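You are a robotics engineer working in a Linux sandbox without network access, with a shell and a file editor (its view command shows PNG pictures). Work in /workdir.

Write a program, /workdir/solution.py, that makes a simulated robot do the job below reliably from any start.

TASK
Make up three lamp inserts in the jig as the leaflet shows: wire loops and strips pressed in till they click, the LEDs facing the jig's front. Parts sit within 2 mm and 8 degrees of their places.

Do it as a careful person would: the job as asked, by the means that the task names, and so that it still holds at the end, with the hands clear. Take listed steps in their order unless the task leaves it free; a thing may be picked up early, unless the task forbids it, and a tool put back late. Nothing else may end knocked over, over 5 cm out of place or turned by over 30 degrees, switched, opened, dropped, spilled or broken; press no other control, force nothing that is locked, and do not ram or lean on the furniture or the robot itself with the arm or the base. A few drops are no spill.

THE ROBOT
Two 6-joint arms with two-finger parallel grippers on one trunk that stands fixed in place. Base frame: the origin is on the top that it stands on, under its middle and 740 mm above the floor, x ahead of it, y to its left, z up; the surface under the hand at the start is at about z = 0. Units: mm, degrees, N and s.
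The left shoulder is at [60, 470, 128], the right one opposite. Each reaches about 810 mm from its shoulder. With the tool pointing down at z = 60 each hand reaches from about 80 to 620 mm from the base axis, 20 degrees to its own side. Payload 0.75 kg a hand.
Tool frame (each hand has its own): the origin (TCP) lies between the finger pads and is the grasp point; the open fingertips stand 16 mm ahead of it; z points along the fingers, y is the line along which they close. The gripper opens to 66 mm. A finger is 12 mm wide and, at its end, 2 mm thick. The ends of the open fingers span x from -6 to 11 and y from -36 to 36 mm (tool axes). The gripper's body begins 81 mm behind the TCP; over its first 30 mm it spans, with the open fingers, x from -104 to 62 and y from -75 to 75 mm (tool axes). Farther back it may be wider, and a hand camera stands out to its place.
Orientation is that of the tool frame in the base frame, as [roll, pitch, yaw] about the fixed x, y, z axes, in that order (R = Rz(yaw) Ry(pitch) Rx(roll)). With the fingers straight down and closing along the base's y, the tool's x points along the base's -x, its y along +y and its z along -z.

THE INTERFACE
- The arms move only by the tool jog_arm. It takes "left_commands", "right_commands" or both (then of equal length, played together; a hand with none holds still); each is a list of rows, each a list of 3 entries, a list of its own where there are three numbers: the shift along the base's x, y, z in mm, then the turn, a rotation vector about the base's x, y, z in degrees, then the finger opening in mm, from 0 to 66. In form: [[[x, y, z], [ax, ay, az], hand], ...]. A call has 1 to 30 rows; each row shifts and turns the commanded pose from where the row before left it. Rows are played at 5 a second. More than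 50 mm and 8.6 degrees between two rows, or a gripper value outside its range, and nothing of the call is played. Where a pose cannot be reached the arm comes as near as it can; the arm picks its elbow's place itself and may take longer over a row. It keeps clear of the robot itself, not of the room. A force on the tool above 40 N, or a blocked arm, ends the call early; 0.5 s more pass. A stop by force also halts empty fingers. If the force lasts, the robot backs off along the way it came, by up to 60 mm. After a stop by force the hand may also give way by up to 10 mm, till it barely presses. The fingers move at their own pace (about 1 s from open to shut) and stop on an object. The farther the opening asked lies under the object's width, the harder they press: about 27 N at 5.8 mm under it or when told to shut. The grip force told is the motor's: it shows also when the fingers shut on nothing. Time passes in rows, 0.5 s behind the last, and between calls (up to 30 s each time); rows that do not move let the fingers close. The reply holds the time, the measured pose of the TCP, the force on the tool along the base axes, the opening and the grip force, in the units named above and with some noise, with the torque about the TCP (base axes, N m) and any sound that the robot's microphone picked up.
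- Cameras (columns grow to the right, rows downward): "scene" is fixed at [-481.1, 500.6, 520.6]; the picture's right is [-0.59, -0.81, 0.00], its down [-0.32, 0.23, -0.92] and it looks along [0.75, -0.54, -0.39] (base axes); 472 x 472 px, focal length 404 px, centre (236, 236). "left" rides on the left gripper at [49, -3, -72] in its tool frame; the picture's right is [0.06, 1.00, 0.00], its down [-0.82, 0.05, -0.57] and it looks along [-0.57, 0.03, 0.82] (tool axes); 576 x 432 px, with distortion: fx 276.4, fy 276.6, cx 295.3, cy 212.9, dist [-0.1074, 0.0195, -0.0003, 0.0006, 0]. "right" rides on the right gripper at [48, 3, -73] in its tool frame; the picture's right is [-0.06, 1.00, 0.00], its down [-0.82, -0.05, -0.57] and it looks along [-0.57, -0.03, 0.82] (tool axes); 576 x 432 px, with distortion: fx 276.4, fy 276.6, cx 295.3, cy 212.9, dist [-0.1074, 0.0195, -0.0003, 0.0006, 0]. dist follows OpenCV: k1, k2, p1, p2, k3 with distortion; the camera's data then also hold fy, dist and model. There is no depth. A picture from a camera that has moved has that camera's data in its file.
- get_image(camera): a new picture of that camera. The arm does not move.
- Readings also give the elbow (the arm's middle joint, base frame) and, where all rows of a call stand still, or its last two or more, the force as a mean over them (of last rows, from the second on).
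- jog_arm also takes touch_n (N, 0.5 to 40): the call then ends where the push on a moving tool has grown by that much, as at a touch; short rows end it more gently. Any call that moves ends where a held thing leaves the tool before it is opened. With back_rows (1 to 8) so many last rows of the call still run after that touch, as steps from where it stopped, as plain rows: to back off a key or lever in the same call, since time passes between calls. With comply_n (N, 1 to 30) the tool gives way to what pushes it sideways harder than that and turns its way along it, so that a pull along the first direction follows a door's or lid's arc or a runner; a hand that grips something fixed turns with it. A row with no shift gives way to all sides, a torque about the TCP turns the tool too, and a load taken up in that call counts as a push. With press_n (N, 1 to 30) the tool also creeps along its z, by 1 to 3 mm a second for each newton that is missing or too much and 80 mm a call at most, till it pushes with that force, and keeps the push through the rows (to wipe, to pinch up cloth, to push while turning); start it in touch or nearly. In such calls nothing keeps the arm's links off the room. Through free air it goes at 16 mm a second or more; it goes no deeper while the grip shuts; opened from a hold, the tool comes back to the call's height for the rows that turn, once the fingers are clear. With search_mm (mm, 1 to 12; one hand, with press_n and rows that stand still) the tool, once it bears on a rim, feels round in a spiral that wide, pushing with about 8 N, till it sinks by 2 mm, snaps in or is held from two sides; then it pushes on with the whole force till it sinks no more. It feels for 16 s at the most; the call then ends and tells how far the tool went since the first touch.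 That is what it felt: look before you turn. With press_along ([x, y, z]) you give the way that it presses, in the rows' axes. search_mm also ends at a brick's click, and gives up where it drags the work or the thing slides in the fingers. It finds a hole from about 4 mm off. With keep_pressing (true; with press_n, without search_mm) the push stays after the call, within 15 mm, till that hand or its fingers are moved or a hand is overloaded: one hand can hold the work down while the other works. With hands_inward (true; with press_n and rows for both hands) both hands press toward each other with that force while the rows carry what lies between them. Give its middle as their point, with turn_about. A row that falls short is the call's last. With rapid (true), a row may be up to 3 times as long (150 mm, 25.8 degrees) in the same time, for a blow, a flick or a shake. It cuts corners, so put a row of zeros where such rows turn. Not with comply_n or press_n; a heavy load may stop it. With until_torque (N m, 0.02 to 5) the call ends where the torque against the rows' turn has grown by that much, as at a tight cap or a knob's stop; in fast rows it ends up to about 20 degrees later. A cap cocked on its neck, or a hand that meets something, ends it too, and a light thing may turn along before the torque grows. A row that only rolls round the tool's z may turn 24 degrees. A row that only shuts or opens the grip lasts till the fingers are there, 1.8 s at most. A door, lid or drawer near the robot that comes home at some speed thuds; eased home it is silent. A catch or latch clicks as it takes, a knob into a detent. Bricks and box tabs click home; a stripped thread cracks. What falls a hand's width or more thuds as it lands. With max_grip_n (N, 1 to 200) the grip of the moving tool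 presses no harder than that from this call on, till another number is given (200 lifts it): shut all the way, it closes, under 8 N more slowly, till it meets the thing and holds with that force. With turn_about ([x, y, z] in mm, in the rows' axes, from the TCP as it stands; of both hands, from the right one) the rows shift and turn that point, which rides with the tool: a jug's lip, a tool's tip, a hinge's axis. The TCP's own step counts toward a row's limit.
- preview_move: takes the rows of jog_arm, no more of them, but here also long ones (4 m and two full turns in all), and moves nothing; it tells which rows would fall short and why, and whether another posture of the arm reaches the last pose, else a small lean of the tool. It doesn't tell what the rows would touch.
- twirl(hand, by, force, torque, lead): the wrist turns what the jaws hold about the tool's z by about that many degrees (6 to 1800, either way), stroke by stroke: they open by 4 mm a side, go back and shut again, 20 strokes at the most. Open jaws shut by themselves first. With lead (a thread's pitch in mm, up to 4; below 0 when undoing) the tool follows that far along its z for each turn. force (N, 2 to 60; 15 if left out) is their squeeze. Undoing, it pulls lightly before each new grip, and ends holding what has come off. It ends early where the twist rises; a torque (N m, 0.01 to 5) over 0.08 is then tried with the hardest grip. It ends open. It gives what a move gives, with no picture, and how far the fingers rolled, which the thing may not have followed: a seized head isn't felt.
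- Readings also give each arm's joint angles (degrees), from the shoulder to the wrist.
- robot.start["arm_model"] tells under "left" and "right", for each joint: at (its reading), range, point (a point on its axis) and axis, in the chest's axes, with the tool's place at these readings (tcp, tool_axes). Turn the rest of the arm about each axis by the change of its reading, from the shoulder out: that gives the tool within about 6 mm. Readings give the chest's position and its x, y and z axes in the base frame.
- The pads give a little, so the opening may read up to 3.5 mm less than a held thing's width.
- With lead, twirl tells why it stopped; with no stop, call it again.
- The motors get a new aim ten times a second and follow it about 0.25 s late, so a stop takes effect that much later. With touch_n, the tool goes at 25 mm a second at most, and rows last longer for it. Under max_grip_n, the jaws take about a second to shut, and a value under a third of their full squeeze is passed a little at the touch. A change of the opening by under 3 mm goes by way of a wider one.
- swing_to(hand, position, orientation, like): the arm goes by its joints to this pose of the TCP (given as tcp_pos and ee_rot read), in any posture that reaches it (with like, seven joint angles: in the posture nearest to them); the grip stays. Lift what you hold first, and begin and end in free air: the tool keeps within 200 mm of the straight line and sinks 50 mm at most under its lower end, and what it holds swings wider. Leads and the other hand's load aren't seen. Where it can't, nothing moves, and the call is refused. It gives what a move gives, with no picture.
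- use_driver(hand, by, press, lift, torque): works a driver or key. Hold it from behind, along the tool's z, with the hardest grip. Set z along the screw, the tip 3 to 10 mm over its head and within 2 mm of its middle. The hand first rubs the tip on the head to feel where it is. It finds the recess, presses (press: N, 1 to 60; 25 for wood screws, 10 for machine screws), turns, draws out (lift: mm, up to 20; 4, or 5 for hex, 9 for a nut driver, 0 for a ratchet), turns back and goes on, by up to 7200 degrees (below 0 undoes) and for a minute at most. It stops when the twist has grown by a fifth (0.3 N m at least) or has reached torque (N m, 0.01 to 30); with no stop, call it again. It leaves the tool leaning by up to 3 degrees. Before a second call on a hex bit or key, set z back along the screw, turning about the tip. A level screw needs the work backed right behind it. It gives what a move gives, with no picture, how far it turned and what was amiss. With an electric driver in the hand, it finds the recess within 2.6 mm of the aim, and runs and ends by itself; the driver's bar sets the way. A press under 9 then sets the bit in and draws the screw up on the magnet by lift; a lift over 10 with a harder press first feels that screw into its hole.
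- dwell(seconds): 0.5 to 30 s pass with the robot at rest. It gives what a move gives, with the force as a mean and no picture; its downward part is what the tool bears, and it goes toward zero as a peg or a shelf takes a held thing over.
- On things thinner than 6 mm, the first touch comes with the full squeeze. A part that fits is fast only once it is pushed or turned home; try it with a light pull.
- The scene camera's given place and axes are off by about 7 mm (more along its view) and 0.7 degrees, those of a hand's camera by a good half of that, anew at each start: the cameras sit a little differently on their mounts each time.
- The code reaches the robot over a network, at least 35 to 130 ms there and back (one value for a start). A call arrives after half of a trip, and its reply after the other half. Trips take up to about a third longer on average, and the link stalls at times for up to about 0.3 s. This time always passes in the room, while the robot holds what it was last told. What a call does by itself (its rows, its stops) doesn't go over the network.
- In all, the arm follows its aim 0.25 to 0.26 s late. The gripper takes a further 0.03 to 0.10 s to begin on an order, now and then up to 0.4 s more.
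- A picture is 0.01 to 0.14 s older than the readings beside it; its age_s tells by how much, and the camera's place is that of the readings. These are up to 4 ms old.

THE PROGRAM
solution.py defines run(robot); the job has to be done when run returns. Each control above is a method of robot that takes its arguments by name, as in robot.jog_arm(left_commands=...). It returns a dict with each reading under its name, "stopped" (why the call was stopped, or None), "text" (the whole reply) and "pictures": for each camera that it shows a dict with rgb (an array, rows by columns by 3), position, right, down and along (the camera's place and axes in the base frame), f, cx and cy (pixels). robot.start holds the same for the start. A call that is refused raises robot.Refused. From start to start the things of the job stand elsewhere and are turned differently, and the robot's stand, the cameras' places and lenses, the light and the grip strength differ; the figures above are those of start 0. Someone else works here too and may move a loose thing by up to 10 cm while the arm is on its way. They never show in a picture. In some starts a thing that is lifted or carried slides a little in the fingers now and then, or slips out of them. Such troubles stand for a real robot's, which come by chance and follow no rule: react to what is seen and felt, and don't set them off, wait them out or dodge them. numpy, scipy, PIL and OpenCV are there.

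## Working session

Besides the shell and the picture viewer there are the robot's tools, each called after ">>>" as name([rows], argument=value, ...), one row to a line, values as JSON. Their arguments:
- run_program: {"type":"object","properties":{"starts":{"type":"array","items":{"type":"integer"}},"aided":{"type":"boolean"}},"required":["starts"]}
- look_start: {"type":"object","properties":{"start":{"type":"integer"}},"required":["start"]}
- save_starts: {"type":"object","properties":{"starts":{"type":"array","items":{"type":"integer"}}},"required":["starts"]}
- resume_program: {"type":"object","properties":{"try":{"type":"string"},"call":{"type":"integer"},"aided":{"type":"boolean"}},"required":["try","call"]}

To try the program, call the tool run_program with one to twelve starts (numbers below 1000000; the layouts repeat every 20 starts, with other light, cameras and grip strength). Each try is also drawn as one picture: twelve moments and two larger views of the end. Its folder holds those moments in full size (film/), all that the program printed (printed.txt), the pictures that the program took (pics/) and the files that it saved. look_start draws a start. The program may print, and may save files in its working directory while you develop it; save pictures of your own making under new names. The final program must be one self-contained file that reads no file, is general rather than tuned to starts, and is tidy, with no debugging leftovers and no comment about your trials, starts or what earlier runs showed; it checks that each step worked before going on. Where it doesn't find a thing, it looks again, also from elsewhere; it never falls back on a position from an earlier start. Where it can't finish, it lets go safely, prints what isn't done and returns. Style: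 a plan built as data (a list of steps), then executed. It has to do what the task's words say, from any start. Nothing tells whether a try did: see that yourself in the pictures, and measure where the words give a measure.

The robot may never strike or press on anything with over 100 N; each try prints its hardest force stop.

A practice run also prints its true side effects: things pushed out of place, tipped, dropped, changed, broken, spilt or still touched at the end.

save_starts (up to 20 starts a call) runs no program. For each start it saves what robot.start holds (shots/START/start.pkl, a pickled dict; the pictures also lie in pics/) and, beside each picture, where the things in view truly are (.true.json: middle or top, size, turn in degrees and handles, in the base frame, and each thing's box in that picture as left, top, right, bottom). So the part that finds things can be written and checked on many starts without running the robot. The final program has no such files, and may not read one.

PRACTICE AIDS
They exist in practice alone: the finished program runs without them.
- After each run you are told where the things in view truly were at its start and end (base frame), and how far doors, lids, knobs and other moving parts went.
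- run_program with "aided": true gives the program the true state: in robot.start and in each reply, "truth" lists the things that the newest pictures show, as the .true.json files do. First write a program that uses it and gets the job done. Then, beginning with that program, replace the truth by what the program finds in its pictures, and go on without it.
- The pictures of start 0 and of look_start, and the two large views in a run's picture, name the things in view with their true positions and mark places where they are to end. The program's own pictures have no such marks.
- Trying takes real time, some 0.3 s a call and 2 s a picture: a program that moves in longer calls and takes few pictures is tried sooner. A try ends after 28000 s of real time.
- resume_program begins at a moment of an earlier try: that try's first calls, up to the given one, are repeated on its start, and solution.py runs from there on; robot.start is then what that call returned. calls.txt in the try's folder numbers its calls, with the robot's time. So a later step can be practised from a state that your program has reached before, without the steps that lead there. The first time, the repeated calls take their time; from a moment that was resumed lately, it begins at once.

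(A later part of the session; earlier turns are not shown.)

```bash
cd /workdir; ls; wc -l src/*.py dev/*.py; cat src/a_math.py src/b_shapes_core.py src/b_shapes_parts.py
```

```text
dev
pics
runs
shots
solution.py
src
start0
survey.py
view
   63 src/a_math.py
   68 src/b_shapes_core.py
   99 src/b_shapes_parts.py
  238 src/c_vision.py
   57 src/d_kinematics.py
  152 src/e_room.py
   72 src/f_belief.py
  156 src/g_arm.py
  128 src/h_things.py
  161 src/i_bench.py
   38 dev/base.py
   30 dev/e1.py
   33 dev/e2.py
   43 dev/e3.py
   23 dev/e4.py
   37 dev/kin.py
    9 dev/layouts.py
    6 dev/lib.py
  112 dev/models.py
   17 dev/rec.py
   14 dev/show.py
   80 dev/tools.py
 1636 total
import itertools
from functools import cached_property

import cv2
import numpy as np
from scipy.optimize import least_squares
from scipy.spatial.transform import Rotation

# ---------------------------------------------------------------- poses (4 x 4 matrices; mm and degrees)

X, Y, Z = np.eye(3)


def turn(vector):
    return Rotation.from_rotvec(np.array(vector, float), degrees=True).as_matrix()


def turn_of(matrix):
    return Rotation.from_matrix(matrix[:3, :3]).as_rotvec(degrees=True)


def pose(place=(0, 0, 0), rotation=None):
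    result = np.eye(4)
    result[:3, 3] = place
    if rotation is not None:
        result[:3, :3] = rotation
    return result


def flat(x, y, z=0.0, yaw=0.0):
    return pose((x, y, z), turn(Z * yaw))


def nudge(twist):
    return pose(twist[:3], turn(twist[3:]))


def twist_of(matrix):
    return np.r_[matrix[:3, 3], turn_of(matrix)]


def inv(matrix):
    return pose(-matrix[:3, :3].T @ matrix[:3, 3], matrix[:3, :3].T)


def apply(matrix, points):
    return np.asarray(points, float) @ matrix[:3, :3].T + matrix[:3, 3]


def yaw_of(matrix):
    return np.degrees(np.arctan2(matrix[1, 0], matrix[0, 0]))


def norm(vector):
    return float(np.linalg.norm(vector))


def wrap(angle, period=360.0):
    return (angle + period / 2) % period - period / 2


def spread(*sigmas):
    return np.diag(np.square(np.array(sigmas, float)))


# ---------------------------------------------------------------- shapes of the parts and fixtures

WOOD, WHITE, SHADE, GREY = (165, 130, 82), (190, 190, 182), (135, 128, 122), (118, 126, 124)
DARK, BLACK, COPPER = (62, 64, 60), (24, 22, 22), (120, 76, 45)
BLUE, NAVY, PLATE, BOARD = (55, 80, 125), (26, 42, 72), (78, 58, 54), (100, 75, 46)
STEEL, RUST = (135, 140, 160), (105, 48, 28)

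BOARD_TOP, POST_X, POST_TOP, TOWER_TOP, STRIP_LENGTH = 12.0, 11.92, 9.74, 21.2, 288.0
RINGS = [flat(0, y, 0, 180) for y in (-90, 0, 90)]
LOOP_HOLDERS = [flat(x, y, 0, 90) for x in (-26, 26) for y in (-45, 0, 45)]
STRIP_HOLDERS = [flat(0, y, 0, 180) for y in (58, 0, -58)]


def oblong(x0, x1, y0, y1, z):
    return np.array([[x0, y0, z], [x1, y0, z], [x1, y1, z], [x0, y1, z]], float)


def centred(x, y, half_x, half_y, z):
    return oblong(x - half_x, x + half_x, y - half_y, y + half_y, z)


def circle(radius, z, sides=32, start=0.0, end=360.0):
    angles = np.radians(np.linspace(start, end, sides + 1))
    return np.stack([radius * np.cos(angles), radius * np.sin(angles), np.full(sides + 1, float(z))], 1)


class Shape:
    """Quads, anticlockwise from outside, in patches of one colour each."""

    def __init__(self):
        self.quads, self.patch, self.colours = np.zeros((0, 4, 3)), np.zeros(0, int), np.zeros((0, 3))

    @property
    def corners(self):
        return self.quads.reshape(-1, 3)

    def add(self, quads, colour):
        quads = np.reshape(quads, (-1, 4, 3))
        self.patch = np.r_[self.patch, np.full(len(quads), len(self.colours))]
        self.quads, self.colours = np.concatenate([self.quads, quads]), np.vstack([self.colours, colour])
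        return self

    def strip(self, first, second, colour, patches=1):
        """The surface between two lines."""
        for quads in np.array_split(np.stack([first[:-1], first[1:], second[1:], second[:-1]], 1), patches):
            self.add(quads, colour)
        return self

    def sleeve(self, first, second, colour, patches=4):
        """The surface between two closed outlines."""
        return self.strip(np.vstack([first, first[:1]]), np.vstack([second, second[:1]]), colour, patches)

    def block(self, top, foot, colour, side):
        return self.add(top, colour).sleeve(top * [1, 1, 0] + Z * foot, top, side)

    def socket(self, outlines, foot, colour, side, funnel):
        """A post with a funnelled hole, from the outlines of its top, its mouth and its throat."""
        top, mouth, throat = outlines
        self.sleeve(top * [1, 1, 0] + Z * foot, top, side).sleeve(top, mouth, colour, 1)
        return self.sleeve(mouth, throat, funnel).add(throat, DARK)

    def join(self, other, at):
        self.patch = np.r_[self.patch, other.patch + len(self.colours)]
        self.quads = np.concatenate([self.quads, apply(at, other.quads)])
        self.colours = np.vstack([self.colours, other.colours])
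        return self


def cap_shape():
    """Origin under the middle of the disc, x toward the tab."""
    shape = Shape()
    profile = ((21, 0), (21, 1.86), (19.75, 1.86), (19.75, 3.76), (18.41, 3.76), (18.41, 1.36), (0, 1.36))
    for outer, inner, colour in zip(profile, profile[1:], (SHADE, WHITE, SHADE, WHITE, GREY, GREY)):
        shape.strip(circle(*outer), circle(*inner), colour, 4 if inner[0] else 1)
    shape.block(centred(0, 0, 6.48, 12.76, 12.54), 1.36, WHITE, SHADE)
    tower = [centred(0, 0, 3.18, 7.59, TOWER_TOP), centred(0, 0, 2.4, 6.81, TOWER_TOP), centred(0, 0, 1, 5.35, 19.24)]
    shape.socket(tower, 12.54, WHITE, SHADE, SHADE)
    for x, y in itertools.product((POST_X, -POST_X), (6.95, -6.95)):
        post = [centred(x, y, half, half, z) for half, z in ((2.85, POST_TOP), (2.23, POST_TOP), (0.72, 7.92))]
        shape.socket(post, 1.36, GREY, DARK, (85, 90, 88))
    shape.block(oblong(19.8, 25.31, -2.46, 2.46, 3.8), 0, WHITE, SHADE)
    shape.block(oblong(9.1, 14.3, -3.97, 3.97, 4.93), 1.36, COPPER, DARK)
    shape.add([centred(3.5, 10.89, 1.5, 0.3, 12.6), centred(3.5, 10.89, 0.3, 1.5, 12.6)], DARK)
    shape.add([centred(0, y, 2.4, 0.3, 12.6) for y in (7.81, -7.81)], DARK)
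    return shape.add([centred(0, y, 2.29, 1.71, 12.6) for y in (11.05, -11.05)], (110, 100, 96))


def loop_shape():
    """Origin between the tips of the pins, z up, y from leg to leg."""
    def wire(path, radius):
        along = np.gradient(path, axis=0)
        across = np.cross(along / np.linalg.norm(along, axis=1, keepdims=True), X)
        section = circle(radius, 0, 8)[None]
        rings = path[:, None] + section[..., :1] * X + section[..., 1:2] * across[:, None]
        return np.stack([rings[:-1, :-1], rings[:-1, 1:], rings[1:, 1:], rings[1:, :-1]], 2)

    arch = [(0, 7.05 * x, 17.36 + 6.68 * y) for x, y, _ in circle(1, 0, 10, 0, 180)]
    body = wire(np.array([(0, 7.05, 5), (0, 7.05, 16.4), *arch, (0, -7.05, 16.4), (0, -7.05, 5)]), 0.95)
    shape = Shape()
    for part in np.split(body, (2, 5, 9, 12)):
        shape.add(part, (185, 183, 180))
    for y in (7.05, -7.05):
        shape.add(wire(np.array([(0, y, 0), (0, y, 5.0)]), 0.5), (110, 105, 100))
    return shape


def strip_shape():
    """Origin in the middle of the lower end, z up, the LEDs toward x."""
    shape = Shape().block(centred(0, 0, 0.9, 5, STRIP_LENGTH), 0, RUST, STEEL)
    shape.colours[[1, 3, 4]] = RUST
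    return shape


def jig_shape():
    """Origin in the middle ring, on the plate; the front is toward -x."""
    def outline(radius, z):
        line = circle(radius, z, 17, -170, 170)
        line[[0, -1], 1] = -3.84, 3.84
        return line

    lines = [outline(*corner) for corner in ((27.2, 0), (27.2, 6.48), (23.53, 6.48), (21.59, 4.04), (21.59, 0))]
    ring = Shape()
    for outer, inner, colour, patches in zip(lines, lines[1:], (NAVY, BLUE, BLUE, NAVY), (4, 2, 6, 4)):
        ring.strip(outer, inner, colour, patches)
    ring.add([lines[n][0] for n in (0, 1, 2, 4)], NAVY).add([lines[n][-1] for n in (4, 2, 1, 0)], NAVY)
    shape = Shape().block(oblong(-52, 43.7, -139.8, 139.8, 0), -BOARD_TOP, PLATE, (40, 25, 20))
    shape.add(oblong(-48.6, -37.4, -48.2, 48.2, 0.2), (170, 168, 160))
    for seat in RINGS:
        shape.join(ring, pose(seat[:3, 3]))
    return shape


def rack_shape(board, holder, slot, height, seats):
    """Origin in the middle of the board's top."""
    shape = Shape().block(centred(0, 0, *board, 0), -BOARD_TOP, BOARD, (60, 42, 22))
    top, mouth = centred(0, 0, *holder, height), centred(0, 0, *slot, height)
    for seat in seats:
        shape.join(Shape().sleeve(top * [1, 1, 0], top, (36, 54, 90)).sleeve(top, mouth, BLUE, 1).add(mouth, NAVY), seat)
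    return shape


def finger_shape(opening):
    """Both fingers, in the tool's frame."""
    tip, middle = oblong(-1.3, 8.6, 0, 2, 16), oblong(-16.2, 16.7, 4.1, 20, -25)
    root, carriage = oblong(-27, 25, 7, 25, -55), oblong(-27, 25, 7, 25, -75)
    finger = Shape().add(tip, BLACK).sleeve(middle, tip, BLACK).sleeve(root, middle, BLACK).sleeve(carriage, root, BLACK)
    shape = Shape().join(finger, pose(Y * opening / 2))
    finger.quads = (finger.quads * [1, -1, 1])[:, ::-1]
    return shape.join(finger, pose(-Y * opening / 2))


def finger_edges(opening):
    """Points on the edges that a hand's camera sees as the outline of its fingers, and those edges' directions."""
    edges = (((16.74, 20.05, -25), (8.57, 2.05, 16), 24), ((7.7, 0, 16), (-0.4, 0, 16), 5), ((-1.28, -0.09, 16), (-21.65, 5.61, -40), 24))
    points, directions = [], []
    for sign, (first, last, count) in itertools.product((1, -1), edges):
        line = (np.linspace(first, last, count + 2)[1:-1] + Y * opening / 2) * [1, sign, 1]
        points.append(line)
        directions.append(np.gradient(line, axis=0) * sign)
    return np.concatenate(points), np.concatenate(directions)


def leaflet_shape():
    """Origin in the middle of the face's lower edge; it faces -x and leans back."""
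    return Shape().join(Shape().add(oblong(0, 297, -210, 210, 0), WHITE), pose(rotation=turn(Y * -63)))
```

```bash
cd /workdir; cat src/c_vision.py src/d_kinematics.py src/e_room.py
```

```text
# ---------------------------------------------------------------- vision: draw a model, match it to a picture

class View:
    """A picture with the lens distortion taken out. `read` is the camera's pose as the robot tells it."""

    def __init__(self, shot):
        rgb = np.sqrt(np.asarray(shot["rgb"], np.float32) / 255)
        margin = 40 if "dist" in shot else 0
        self.f, self.centre = float(shot["f"]), np.array([shot["cx"], shot["cy"]], float) + margin
        lens = np.array([[self.f, 0, shot["cx"]], [0, shot.get("fy", self.f), shot["cy"]], [0, 0, 1]])
        ideal = np.array([[self.f, 0, self.centre[0]], [0, self.f, self.centre[1]], [0, 0, 1]])
        height, width = rgb.shape[:2]
        self.size = np.array([width, height]) + 2 * margin
        u, v = cv2.initUndistortRectifyMap(lens, np.array(shot.get("dist", np.zeros(5)), float), None, ideal,
                                           tuple(int(n) for n in self.size), cv2.CV_32FC1)
        self.image = cv2.remap(rgb, u, v, cv2.INTER_CUBIC, borderMode=cv2.BORDER_REPLICATE)
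        self.usable = (u > 1) & (v > 1) & (u < width - 2) & (v < height - 2)
        axes = np.array([shot["right"], shot["down"], shot["along"]], float).T
        self.read = pose(shot["position"], Rotation.from_matrix(axes).as_matrix())

    def pixels(self, points):
        """Where points given in the camera's frame show."""
        points = np.asarray(points, float)
        return points[..., :2] / np.maximum(points[..., 2:], 1.0) * self.f + self.centre

    def rays(self, pixels):
        plane = (np.asarray(pixels, float) - self.centre) / self.f
        return np.concatenate([plane, np.ones_like(plane[..., :1])], -1)

    def on_level(self, camera, pixels, height):
        """The points at that height which show at these pixels, for a camera at that pose."""
        rays = self.rays(pixels) @ camera[:3, :3].T
        return camera[:3, 3] + rays * (height - camera[2, 3]) / np.minimum(rays[..., 2:], -1e-3)


def rasterise(quads, focal, centre, width, height):
    """The number of the nearest quad at each pixel (-1 for none), and the inverse of its depth."""
    normals = np.cross(quads[:, 2] - quads[:, 0], quads[:, 3] - quads[:, 1])
    offsets = np.einsum("ij,ij->i", normals, quads[:, 0])
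    shown = np.flatnonzero((offsets < -1e-6) & (quads[..., 2].min(1) > 5))
    corners = quads[shown, :, :2] / quads[shown, :, 2:] * focal + centre
    planes = normals[shown] / offsets[shown, None]

    def runs(first, last):
        counts = np.maximum(last - first, 0)
        owner = np.repeat(np.arange(len(counts)), counts)
        return owner, np.arange(counts.sum()) + np.repeat(first - np.cumsum(counts) + counts, counts)

    def whole(values, limit):
        return np.clip(np.ceil(values), 0, limit).astype(int)

    face, row = runs(whole(corners[..., 1].min(1), height), whole(corners[..., 1].max(1), height))
    start, end = corners[face], np.roll(corners, -1, 1)[face]
    above, below = start[..., 1] - row[:, None], end[..., 1] - row[:, None]
    crosses = (above <= 0) != (below <= 0)
    column = start[..., 0] + (end[..., 0] - start[..., 0]) * above / np.where(crosses, above - below, 1)
    span, column = runs(whole(np.where(crosses, column, 1e6).min(1), width),
                        whole(np.where(crosses, column, -1e6).max(1), width))
    slope = planes[face, 0] / focal
    base = planes[face, 1] * (row - centre[1]) / focal + planes[face, 2] - slope * centre[0]
    keys = ((slope[span] * column + base[span]) * 1e9).astype(np.int64) * 4096 + (shown[face] + 1)[span]
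    buffer = np.zeros(width * height, np.int64)
    np.maximum.at(buffer, (row * width)[span] + column, keys)
    buffer = buffer.reshape(height, width)
    return (buffer & 4095) - 1, (buffer >> 12) * 1e-9


def band_pass(stack, blur):
    """Keeps the edges of a stack of pictures, and drops their grain and their smooth shading."""
    fine = cv2.GaussianBlur(stack, (0, 0), blur)
    return (fine - cv2.GaussianBlur(fine, (0, 0), 2.2)).reshape(stack.shape)


class Window:
    """A part of a view, scaled down by `shrink`, in which models are drawn and compared with the picture."""
    FINE = 3

    def __init__(self, view, points, shrink=1.0, margin=9):
        pixels = view.pixels(points)
        low = np.clip(np.floor(pixels.min(0) - margin * shrink), 0, view.size).astype(int)
        high = np.clip(np.ceil(pixels.max(0) + margin * shrink), 0, view.size).astype(int)
        self.width, self.height = (int(n) for n in (high - low) // shrink)
        self.empty = min(self.width, self.height) < 12
        if self.empty:
            return
        self.f, self.centre = view.f / shrink, (view.centre - low) / shrink
        part = np.s_[low[1]:high[1], low[0]:high[0]]
        image, usable = view.image[part], view.usable[part].astype(np.float32)
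        if shrink > 1:
            scale, size = np.eye(2, 3) / shrink, (self.width, self.height)
            image = cv2.warpAffine(cv2.GaussianBlur(image, (0, 0), 0.4 * shrink), scale, size)
            usable = cv2.warpAffine(usable, scale, size)
        self.image = np.ascontiguousarray(image)
        self.edges = band_pass(self.image, 0.6)
        self.usable = cv2.erode(usable, np.ones((5, 5), np.uint8)) > 0.99
        self.blur = float(np.hypot(0.7, 0.9 / shrink))

    def draw(self, bodies):
        """Draws (shape, pose in the camera's frame) pairs: each patch's share of each pixel, and what is in front."""
        quads = np.concatenate([apply(at, shape.quads) for shape, at in bodies])
        firsts = np.cumsum([1] + [len(shape.colours) for shape, _ in bodies])
        patch = np.concatenate([[0]] + [shape.patch + first for (shape, _), first in zip(bodies, firsts)])
        owner = np.concatenate([[-1]] + [np.full(len(shape.patch), n) for n, (shape, _) in enumerate(bodies)])
        colours = np.concatenate([[WOOD]] + [shape.colours for shape, _ in bodies])
        fine, width, height = self.FINE, self.width, self.height
        quad, nearness = rasterise(quads, self.f * fine, self.centre * fine + (fine - 1) / 2, width * fine, height * fine)
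        drawn = patch[quad + 1]
        seen = np.bincount(drawn.ravel(), minlength=len(colours)) > 0
        index = (np.cumsum(seen) - 1)[drawn]
        cell = (np.arange(height * fine) // fine * width)[:, None] + np.arange(width * fine) // fine
        count = int(seen.sum())
        shares = np.bincount((cell * count + index).ravel(), minlength=height * width * count)
        shares = shares.reshape(height, width, count).astype(np.float32) / fine ** 2
        front = cv2.dilate(np.floor(nearness * 1e6) * 64 + owner[quad + 1] + 1, np.ones((2 * fine + 1,) * 2, np.uint8))
        front = front[fine // 2::fine, fine // 2::fine].astype(np.int64)
        return shares, np.sqrt(colours[seen] / 255.0), (front & 63) - 1, (front >> 6) * 1e-6

    def explain(self, shares, colours, weights):
        """Finds the colour of each patch, near its nominal one, that explains the picture's edges best."""
        used = weights > 0
        root = np.sqrt(weights[used])[:, None]
        basis = band_pass(shares, self.blur)[used]
        weighted, target = basis * root, self.edges[used] * root
        nominal = (shares[used] @ colours).mean(0)
        colours = colours * self.image[used].mean(0) / nominal
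        normal = (weighted.T @ weighted).astype(float)
        stiff = np.diag(0.03 * np.diag(normal) + 0.05)
        colours = np.linalg.solve(normal + stiff, weighted.T @ target + stiff @ colours).astype(np.float32)
        return colours, self.edges[used] - basis @ colours

    def motion(self, picture, nearness, mine, at):
        """How the drawn picture's edges change with the six parts of a twist of the body at that pose."""
        row, column = np.nonzero(mine)
        rays = np.stack([(column - self.centre[0]) / self.f, (row - self.centre[1]) / self.f, np.ones(len(row))], 1)
        near = np.maximum(nearness[mine], 1e-4)[:, None]
        lever = rays / near - at[:3, 3]
        moves = np.concatenate([np.broadcast_to(at[:3, :3].T, (len(row), 3, 3)),
                                np.cross(at[:3, :3].T, lever[:, None]) * np.radians(1)], 1)
        flow = (moves[..., :2] - rays[:, None, :2] * moves[..., 2:]) * (near * self.f)[:, None]
        down, right = np.gradient(picture, axis=(0, 1))
        change = np.zeros((self.height, self.width, 3, 6), np.float32)
        change[mine] = -(right[mine][..., None] * flow[:, None, :, 0] + down[mine][..., None] * flow[:, None, :, 1])
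        return band_pass(change.reshape(self.height, self.width, 18), self.blur).reshape(change.shape)


class Match:
    """A body's pose in the camera's frame, its information matrix, and the share of the edges that it explains."""

    def __init__(self, at, information=None, score=0.0, area=0.0):
        self.at, self.score, self.area = at, score, area
        self.information = np.zeros((6, 6)) if information is None else information


def match(view, shape, guess, doubt, shrinks=(2.0, 1.0), around=(), start=None, rounds=7):
    """Fits the pose of a shape to a view, from coarse to fine.

    `doubt` is the covariance of the guess, as a twist in the shape's frame. `around` lists other
    (shape, pose) pairs, which are drawn where they are.
    """
    at, prior, found = guess if start is None else start, np.linalg.inv(doubt), Match(guess)
    for shrink in shrinks:
        window = Window(view, apply(at, shape.corners), shrink)
        if window.empty:
            return Match(guess)
        for _ in range(rounds):
            shares, colours, owner, nearness = window.draw([(shape, at), *around])
            mine = owner == 0
            used = (cv2.dilate(mine.astype(np.uint8), np.ones((5, 5), np.uint8)) > 0) & window.usable
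            if used.sum() < 30:
                return Match(guess)
            weights = used.astype(np.float32)
            _, misfit = window.explain(shares, colours, weights)
            misfit = np.square(misfit).sum(1)
            scale = 2.0 * np.mean(misfit) + 1e-6
            weights[used] = 1 / (1 + misfit / scale)
            colours, misfit = window.explain(shares, colours, weights)
            jacobian = window.motion(shares @ colours, nearness, mine, at)[used].reshape(-1, 6).astype(float)
            weighted = jacobian * np.repeat(weights[used], 3)[:, None] / (scale * 12)
            information = weighted.T @ jacobian
            step = np.linalg.solve(information + prior, weighted.T @ misfit.ravel() - prior @ twist_of(inv(guess) @ at))
            at = at @ nudge(step * 1.25)
            score = 1 - np.square(misfit).sum() / np.square(window.edges[used]).sum()
            found = Match(at, information, float(score), float(used.sum() * shrink ** 2))
            if step @ (information + prior) @ step < 0.3:
                break
    return found


def slide(view, shape, guess, reach, shrink=2.0, around=()):
    """Slides the drawn shape over the picture by up to `reach` pixels. Gives the best pose and its correlation."""
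    window = Window(view, apply(guess, shape.corners), shrink, 6 + reach / shrink)
    if window.empty:
        return guess, -1.0
    shares, colours, owner, _ = window.draw([(shape, guess), *around])
    mine = cv2.dilate((owner == 0).astype(np.uint8), np.ones((3, 3), np.uint8))
    if mine.sum() < 20:
        return guess, -1.0
    left, top, width, height = cv2.boundingRect(mine)
    part = np.s_[top:top + height, left:left + width]
    mask = np.repeat(mine[part][..., None], 3, 2).astype(np.float32)
    pattern = band_pass((shares @ colours).astype(np.float32), 1.0)[part] * mask
    steps = int(reach / shrink)
    picture = band_pass(window.image, 0.9) * window.usable[..., None]
    picture = np.pad(picture, ((steps, steps), (steps, steps), (0, 0)))
    picture = picture[top:top + height + 2 * steps, left:left + width + 2 * steps]
    energy = np.maximum(cv2.matchTemplate(picture * picture, mask, cv2.TM_CCORR), 0)
    power = float(np.square(pattern).sum())
    agreement = cv2.matchTemplate(picture, pattern, cv2.TM_CCORR) / np.sqrt((energy + 0.03 * power) * power + 1e-9)
    _, best, _, where = cv2.minMaxLoc(agreement)
    middle = apply(guess, shape.corners.mean(0))
    moved = view.rays(view.pixels(middle) + (np.array(where) - steps) * shrink) * middle[2]
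    return pose(moved - middle) @ guess, best


def fit_fingers(views, opening, guess):
    """The tool's pose in the camera's frame, from the outline of the dark fingers against changing backgrounds."""
    view, (points, directions) = views[0], finger_edges(opening)
    light = np.max([np.square(each.image.mean(2)) for each in views], 0)
    twist = np.zeros(6)
    for reach in (30, 14, 6, 3):
        pixels = view.pixels(apply(guess @ nudge(twist), points))
        along = view.pixels(apply(guess @ nudge(twist), points + 0.1 * directions)) - pixels
        outward = along[:, ::-1] * [-1, 1] / np.linalg.norm(along, axis=1, keepdims=True)
        steps = np.arange(-reach, reach + 0.1, 0.25)
        lines = (pixels[:, None] + outward[:, None] * steps[:, None]).astype(np.float32)
        profiles = cv2.remap(light, lines[..., 0], lines[..., 1], cv2.INTER_LINEAR, borderMode=cv2.BORDER_REPLICATE)
        rise = cv2.GaussianBlur(np.gradient(profiles, axis=1), (0, 0), 4, sigmaY=0.01)
        edge, weights = lines[np.arange(len(lines)), rise.argmax(1)], np.clip(rise.max(1) / 0.005, 0, 1) * 6 / reach

        def misfit(trial):
            off = ((view.pixels(apply(guess @ nudge(trial), points)) - edge) * outward).sum(1)
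            return np.r_[off * weights, trial / (3, 3, 3, 0.6, 0.6, 0.6)]

        result = least_squares(misfit, twist, loss="cauchy")
        twist = result.x
    return guess @ nudge(twist) if np.percentile(np.abs(result.fun), 70) < 1 else None


# ---------------------------------------------------------------- the arms' geometry

SHOULDER = {"left": np.array([60.0, 470.0, 128.0]), "right": np.array([60.0, -470.0, 128.0])}
ELBOW, FOREARM, HAND = np.array([60.0, 0.0, 300.0]), 300.0, 199.7
LOWEST, HIGHEST = np.array([-150, -95, 24, -165, 12, -168.0]), np.array([150, 66, 168, 165, 122, 168.0])


def about(axis, degrees):
    """Turns about one axis (0, 1 or 2) by an array of angles."""
    angle, first, second = np.radians(degrees), (axis + 1) % 3, (axis + 2) % 3
    result = np.zeros(np.shape(angle) + (4, 4))
    result[..., axis, axis] = result[..., 3, 3] = 1
    result[..., first, first] = result[..., second, second] = np.cos(angle)
    result[..., second, first], result[..., first, second] = np.sin(angle), -np.sin(angle)
    return result


def links(side, joints):
    """The frames of the six links, the last one at the TCP, for one posture or an array of them."""
    frame, frames = pose(SHOULDER[side]), []
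    for n, (step, axis) in enumerate(zip((0 * Z, 0 * Z, ELBOW, FOREARM * Z, 0 * Z, HAND * Z), (2, 1, 1, 2, 1, 2))):
        frame = frame @ pose(step) @ about(axis, np.asarray(joints)[..., n])
        frames.append(frame)
    return frames


def forward(side, joints):
    return links(side, joints)[-1]


def inverse(side, tool):
    """The joint angles, elbow up and wrist bent down, for one tool pose or an array of them."""
    wrist = tool[..., :3, 3] - HAND * tool[..., :3, 2] - SHOULDER[side]
    upper, crook = norm(ELBOW), np.arctan2(ELBOW[0], ELBOW[2])
    bend = np.arccos(np.clip((np.square(wrist).sum(-1) - upper ** 2 - FOREARM ** 2) / (2 * upper * FOREARM), -1, 1))
    lift = np.arctan2(np.hypot(wrist[..., 0], wrist[..., 1]), wrist[..., 2])
    lift = lift - np.arctan2(FOREARM * np.sin(bend), upper + FOREARM * np.cos(bend))
    arm = np.degrees([np.arctan2(wrist[..., 1], wrist[..., 0]), lift - crook, bend + crook])
    rest = np.swapaxes(about(2, arm[0]) @ about(1, arm[1] + arm[2]), -1, -2)[..., :3, :3] @ tool[..., :3, :3]
    hand = np.degrees([np.arctan2(rest[..., 1, 2], rest[..., 0, 2]), np.arccos(np.clip(rest[..., 2, 2], -1, 1)),
                       np.arctan2(rest[..., 2, 1], -rest[..., 2, 0])])
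    return np.moveaxis(np.concatenate([arm, hand]), 0, -1)


def jacobian(side, joints):
    """The TCP's shift (mm) and turn (degrees) along the base's axes for one degree of each joint."""
    frames = links(side, joints)
    axes = np.array([frame[:3, axis] for frame, axis in zip(frames, (2, 1, 1, 2, 1, 2))])
    levers = frames[-1][:3, 3] - np.array([frame[:3, 3] for frame in frames])
    return np.hstack([np.radians(np.cross(axes, levers)), axes]).T


def in_range(joints):
    """How far, in degrees, the joints are from the ends of the range that plans may use."""
    return np.minimum(joints - LOWEST, HIGHEST - joints).min(-1)


# ---------------------------------------------------------------- room to move

def box(x0, x1, y0, y1, z0, z1):
    """A box is the pose of its middle, with its half sizes in the last row."""
    result = pose(((x0 + x1) / 2, (y0 + y1) / 2, (z0 + z1) / 2))
    result[3, :3] = (x1 - x0) / 2, (y1 - y0) / 2, (z1 - z0) / 2
    return result


def placed(at, boxes):
    """Boxes as they stand when their frame is at that pose, or at each of an array of poses."""
    boxes = np.reshape(boxes, (-1, 4, 4))
    frames = boxes.copy()
    frames[:, 3, :3] = 0
    result = at[..., None, :, :] @ frames
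    result[..., 3, :3] = boxes[:, 3, :3]
    return result


def gaps(first, second):
    """The widest gap along any separating axis between each box of one array and its partner in the other."""
    back = np.swapaxes(first[:, :3, :3], 1, 2)
    r, t = back @ second[:, :3, :3], back @ (second[:, :3, 3:] - first[:, :3, 3:])
    size, a, b = np.abs(r), first[:, 3, :3, None], second[:, 3:, :3]
    faces = np.maximum((np.abs(t) - a - (size * b).sum(2, keepdims=True)).max((1, 2)),
                       (np.abs((r * t).sum(1)) - b[:, 0] - (size * a).sum(1)).max(1))
    i, j = [1, 2, 0], [2, 0, 1]
    edges = (np.abs(t[:, j] * r[:, i] - t[:, i] * r[:, j]) - a[:, i] * size[:, j] - a[:, j] * size[:, i]
             - b[..., i] * size[..., j] - b[..., j] * size[..., i])
    sines = np.sqrt(np.maximum(1 - r * r, 1e-4))
    return np.maximum(faces, np.where(sines > 0.05, edges / sines, -np.inf).max((1, 2)))


def nearest(first, second, limit):
    """The least gap, up to a limit, between two sets of boxes, for each of several scenes."""
    def span(boxes):
        return (np.abs(boxes[..., :3, :3]) * boxes[..., 3:, :3]).sum(-1)

    apart = np.abs(first[:, :, None, :3, 3] - second[:, None, :, :3, 3]) - span(first)[:, :, None] - span(second)[:, None]
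    scene, one, other = np.nonzero(apart.max(-1) < limit)
    result = np.full(len(first), float(limit))
    np.minimum.at(result, scene, gaps(first[scene, one], second[scene % len(second), other]))
    return result


def hand_boxes(opening):
    half = opening / 2
    return [box(-24, 24, -40, 40, -130, -100), box(-28, 28, -75, 75, -102, -78), box(-106, -24, -26, 26, -142, -78),
            box(24, 64, -14, 14, -100, -60), box(-22, 30, -half - 24, half + 24, -78, -45),
            box(-17, 20, -half - 18, half + 18, -45, -22), box(-12, 15, -half - 12, half + 12, -22, -4),
            box(-6, 10, -half - 6, half + 6, -4, 8)]


ARM_BOXES = {1: [box(-22, 22, -24, 24, 110, 270), box(-22, 88, -50, 50, 262, 326)],
             2: [box(-24, 24, -50, 50, -25, 60), box(-16, 16, -24, 24, 60, 150), box(-19, 19, -42, 42, 150, 200)],
             3: [box(-22, 22, -38, 38, -100, 20)],
             4: [box(-36, 24, -32, 32, 0, 70)]}
ROBOT_BOXES = np.concatenate(
    [[box(-48, 48, -48, 48, 0, 70)], placed(pose((0, 0, 95), turn(Y * -18.5)), box(-30, 30, -30, 30, -40, 900))]
    + [placed(flat(x, y, 0, yaw), [box(-102, 102, -43, 43, 0, 14), box(-68, 68, -30, 30, 0, 90), box(-48, 48, -25, 25, 0, 175)])
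       for x, y, _ in SHOULDER.values() for yaw in (0, 45, 90, 135)]
    + [placed(flat(x, y), box(-300, -90, -80, 80, 0, 75)) for x, y, _ in SHOULDER.values()])
SWEEP = np.array([9.0, 9.0, 8.0, 5.0, 6.0, 4.0])


def between(path, step=12.0):
    """Postures along a path of joint angles, so close that no point of the arm goes much over a step between two."""
    path = np.asarray(path, float)
    gone = np.r_[0, np.cumsum(np.linalg.norm(np.diff(path, axis=0) * SWEEP, axis=1) + 1e-9)]
    marks = np.union1d(gone, np.arange(0, gone[-1], step))
    return np.stack([np.interp(marks, gone, angles) for angles in path.T], 1)


class Room:
    """The obstacles to one arm with a given opening and load."""
    AMPLE = 30.0

    def __init__(self, side, obstacles, opening, load=()):
        self.side, self.obstacles, self.hand = side, np.asarray(obstacles)[None], [*hand_boxes(opening), *load]

    def clearance(self, postures):
        """The least gap in each posture; below zero where the arm collides or a joint leaves its range."""
        postures = np.reshape(postures, (-1, 6))
        frames = links(self.side, postures)
        arm = np.concatenate([placed(frames[n], boxes) for n, boxes in ARM_BOXES.items()], 1)
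        hand = placed(frames[5], self.hand)
        room = nearest(np.concatenate([arm, hand], 1), self.obstacles, self.AMPLE)
        own = nearest(hand[:, 1:], arm[:, :-1], 15.0) * self.AMPLE / 15.0
        return np.where(in_range(postures) < 0, -1.0, np.minimum(room, own))

    def route(self, start, goal):
        """A path of postures with as much clearance as can be found, or None."""
        ends, chance = np.array([start, goal]), np.random.default_rng(0)
        at_ends = self.clearance(ends)
        for wanted, gain, tries in ((24, 0.12, 150), (14, 0.04, 400), (7, 0.0, 1500)):
            def free(postures):
                away = np.linalg.norm((postures[:, None] - ends) * SWEEP, axis=2)
                return self.clearance(postures) >= np.minimum((at_ends - 2 + gain * away).min(1), wanted)

            path = grow(start, goal, free, chance, tries)
            if path is not None:
                return shorten(path, free, chance)
        return None


def grow(start, goal, free, chance, tries):
    """Grows a random tree from each end until they meet."""
    def extend(tree, target, reach):
        postures, parents = tree
        nearest_one = int(np.argmin(np.linalg.norm((np.array(postures) - target) * SWEEP, axis=1)))
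        line = between([postures[nearest_one], target])[1:]
        good = int(np.cumprod(free(line[:reach])).sum())
        if good:
            postures.append(line[good - 1])
            parents.append(nearest_one)
        return good == len(line), good > 0

    def back(tree):
        node, path = len(tree[0]) - 1, []
        while node >= 0:
            path.append(tree[0][node])
            node = tree[1][node]
        return path

    if free(between([start, goal])).all():
        return [start, goal]
    trees = [([start], [-1]), ([goal], [-1])]
    for attempt in range(tries):
        mine, other = trees[attempt % 2], trees[1 - attempt % 2]
        middle = mine[0][chance.integers(len(mine[0]))] if attempt % 4 < 2 else start + (goal - start) * chance.random()
        target = np.clip(middle + chance.normal(size=6) * (20, 25, 25, 25, 25, 35), LOWEST, HIGHEST)
        if extend(mine, target, 20)[1] and extend(other, mine[0][-1], None)[0]:
            return back(trees[0])[::-1] + back(trees[1])[1:]
    return None


def shorten(path, free, chance):
    """Cuts corners of a path, in all joints or in some."""
    for attempt in range(60):
        path = between(path, 60.0)
        first, last = np.sort(chance.choice(len(path), 2, replace=False))
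        part = path[first:last + 1]
        line = np.linspace(part[0], part[-1], len(part))
        cut = line[[0, -1]] if attempt % 2 else np.where(chance.random(6) < 0.5, line, part)
        if free(between(cut)).all():
            path = np.concatenate([path[:first], cut, path[last + 1:]])
        bends = np.linalg.norm(np.diff(np.diff(path, axis=0) / (1e-9 + np.linalg.norm(
            np.diff(path, axis=0), axis=1, keepdims=True)), axis=0), axis=1)
        path = path[np.r_[True, bends > 1e-3, True]]
    return path
```

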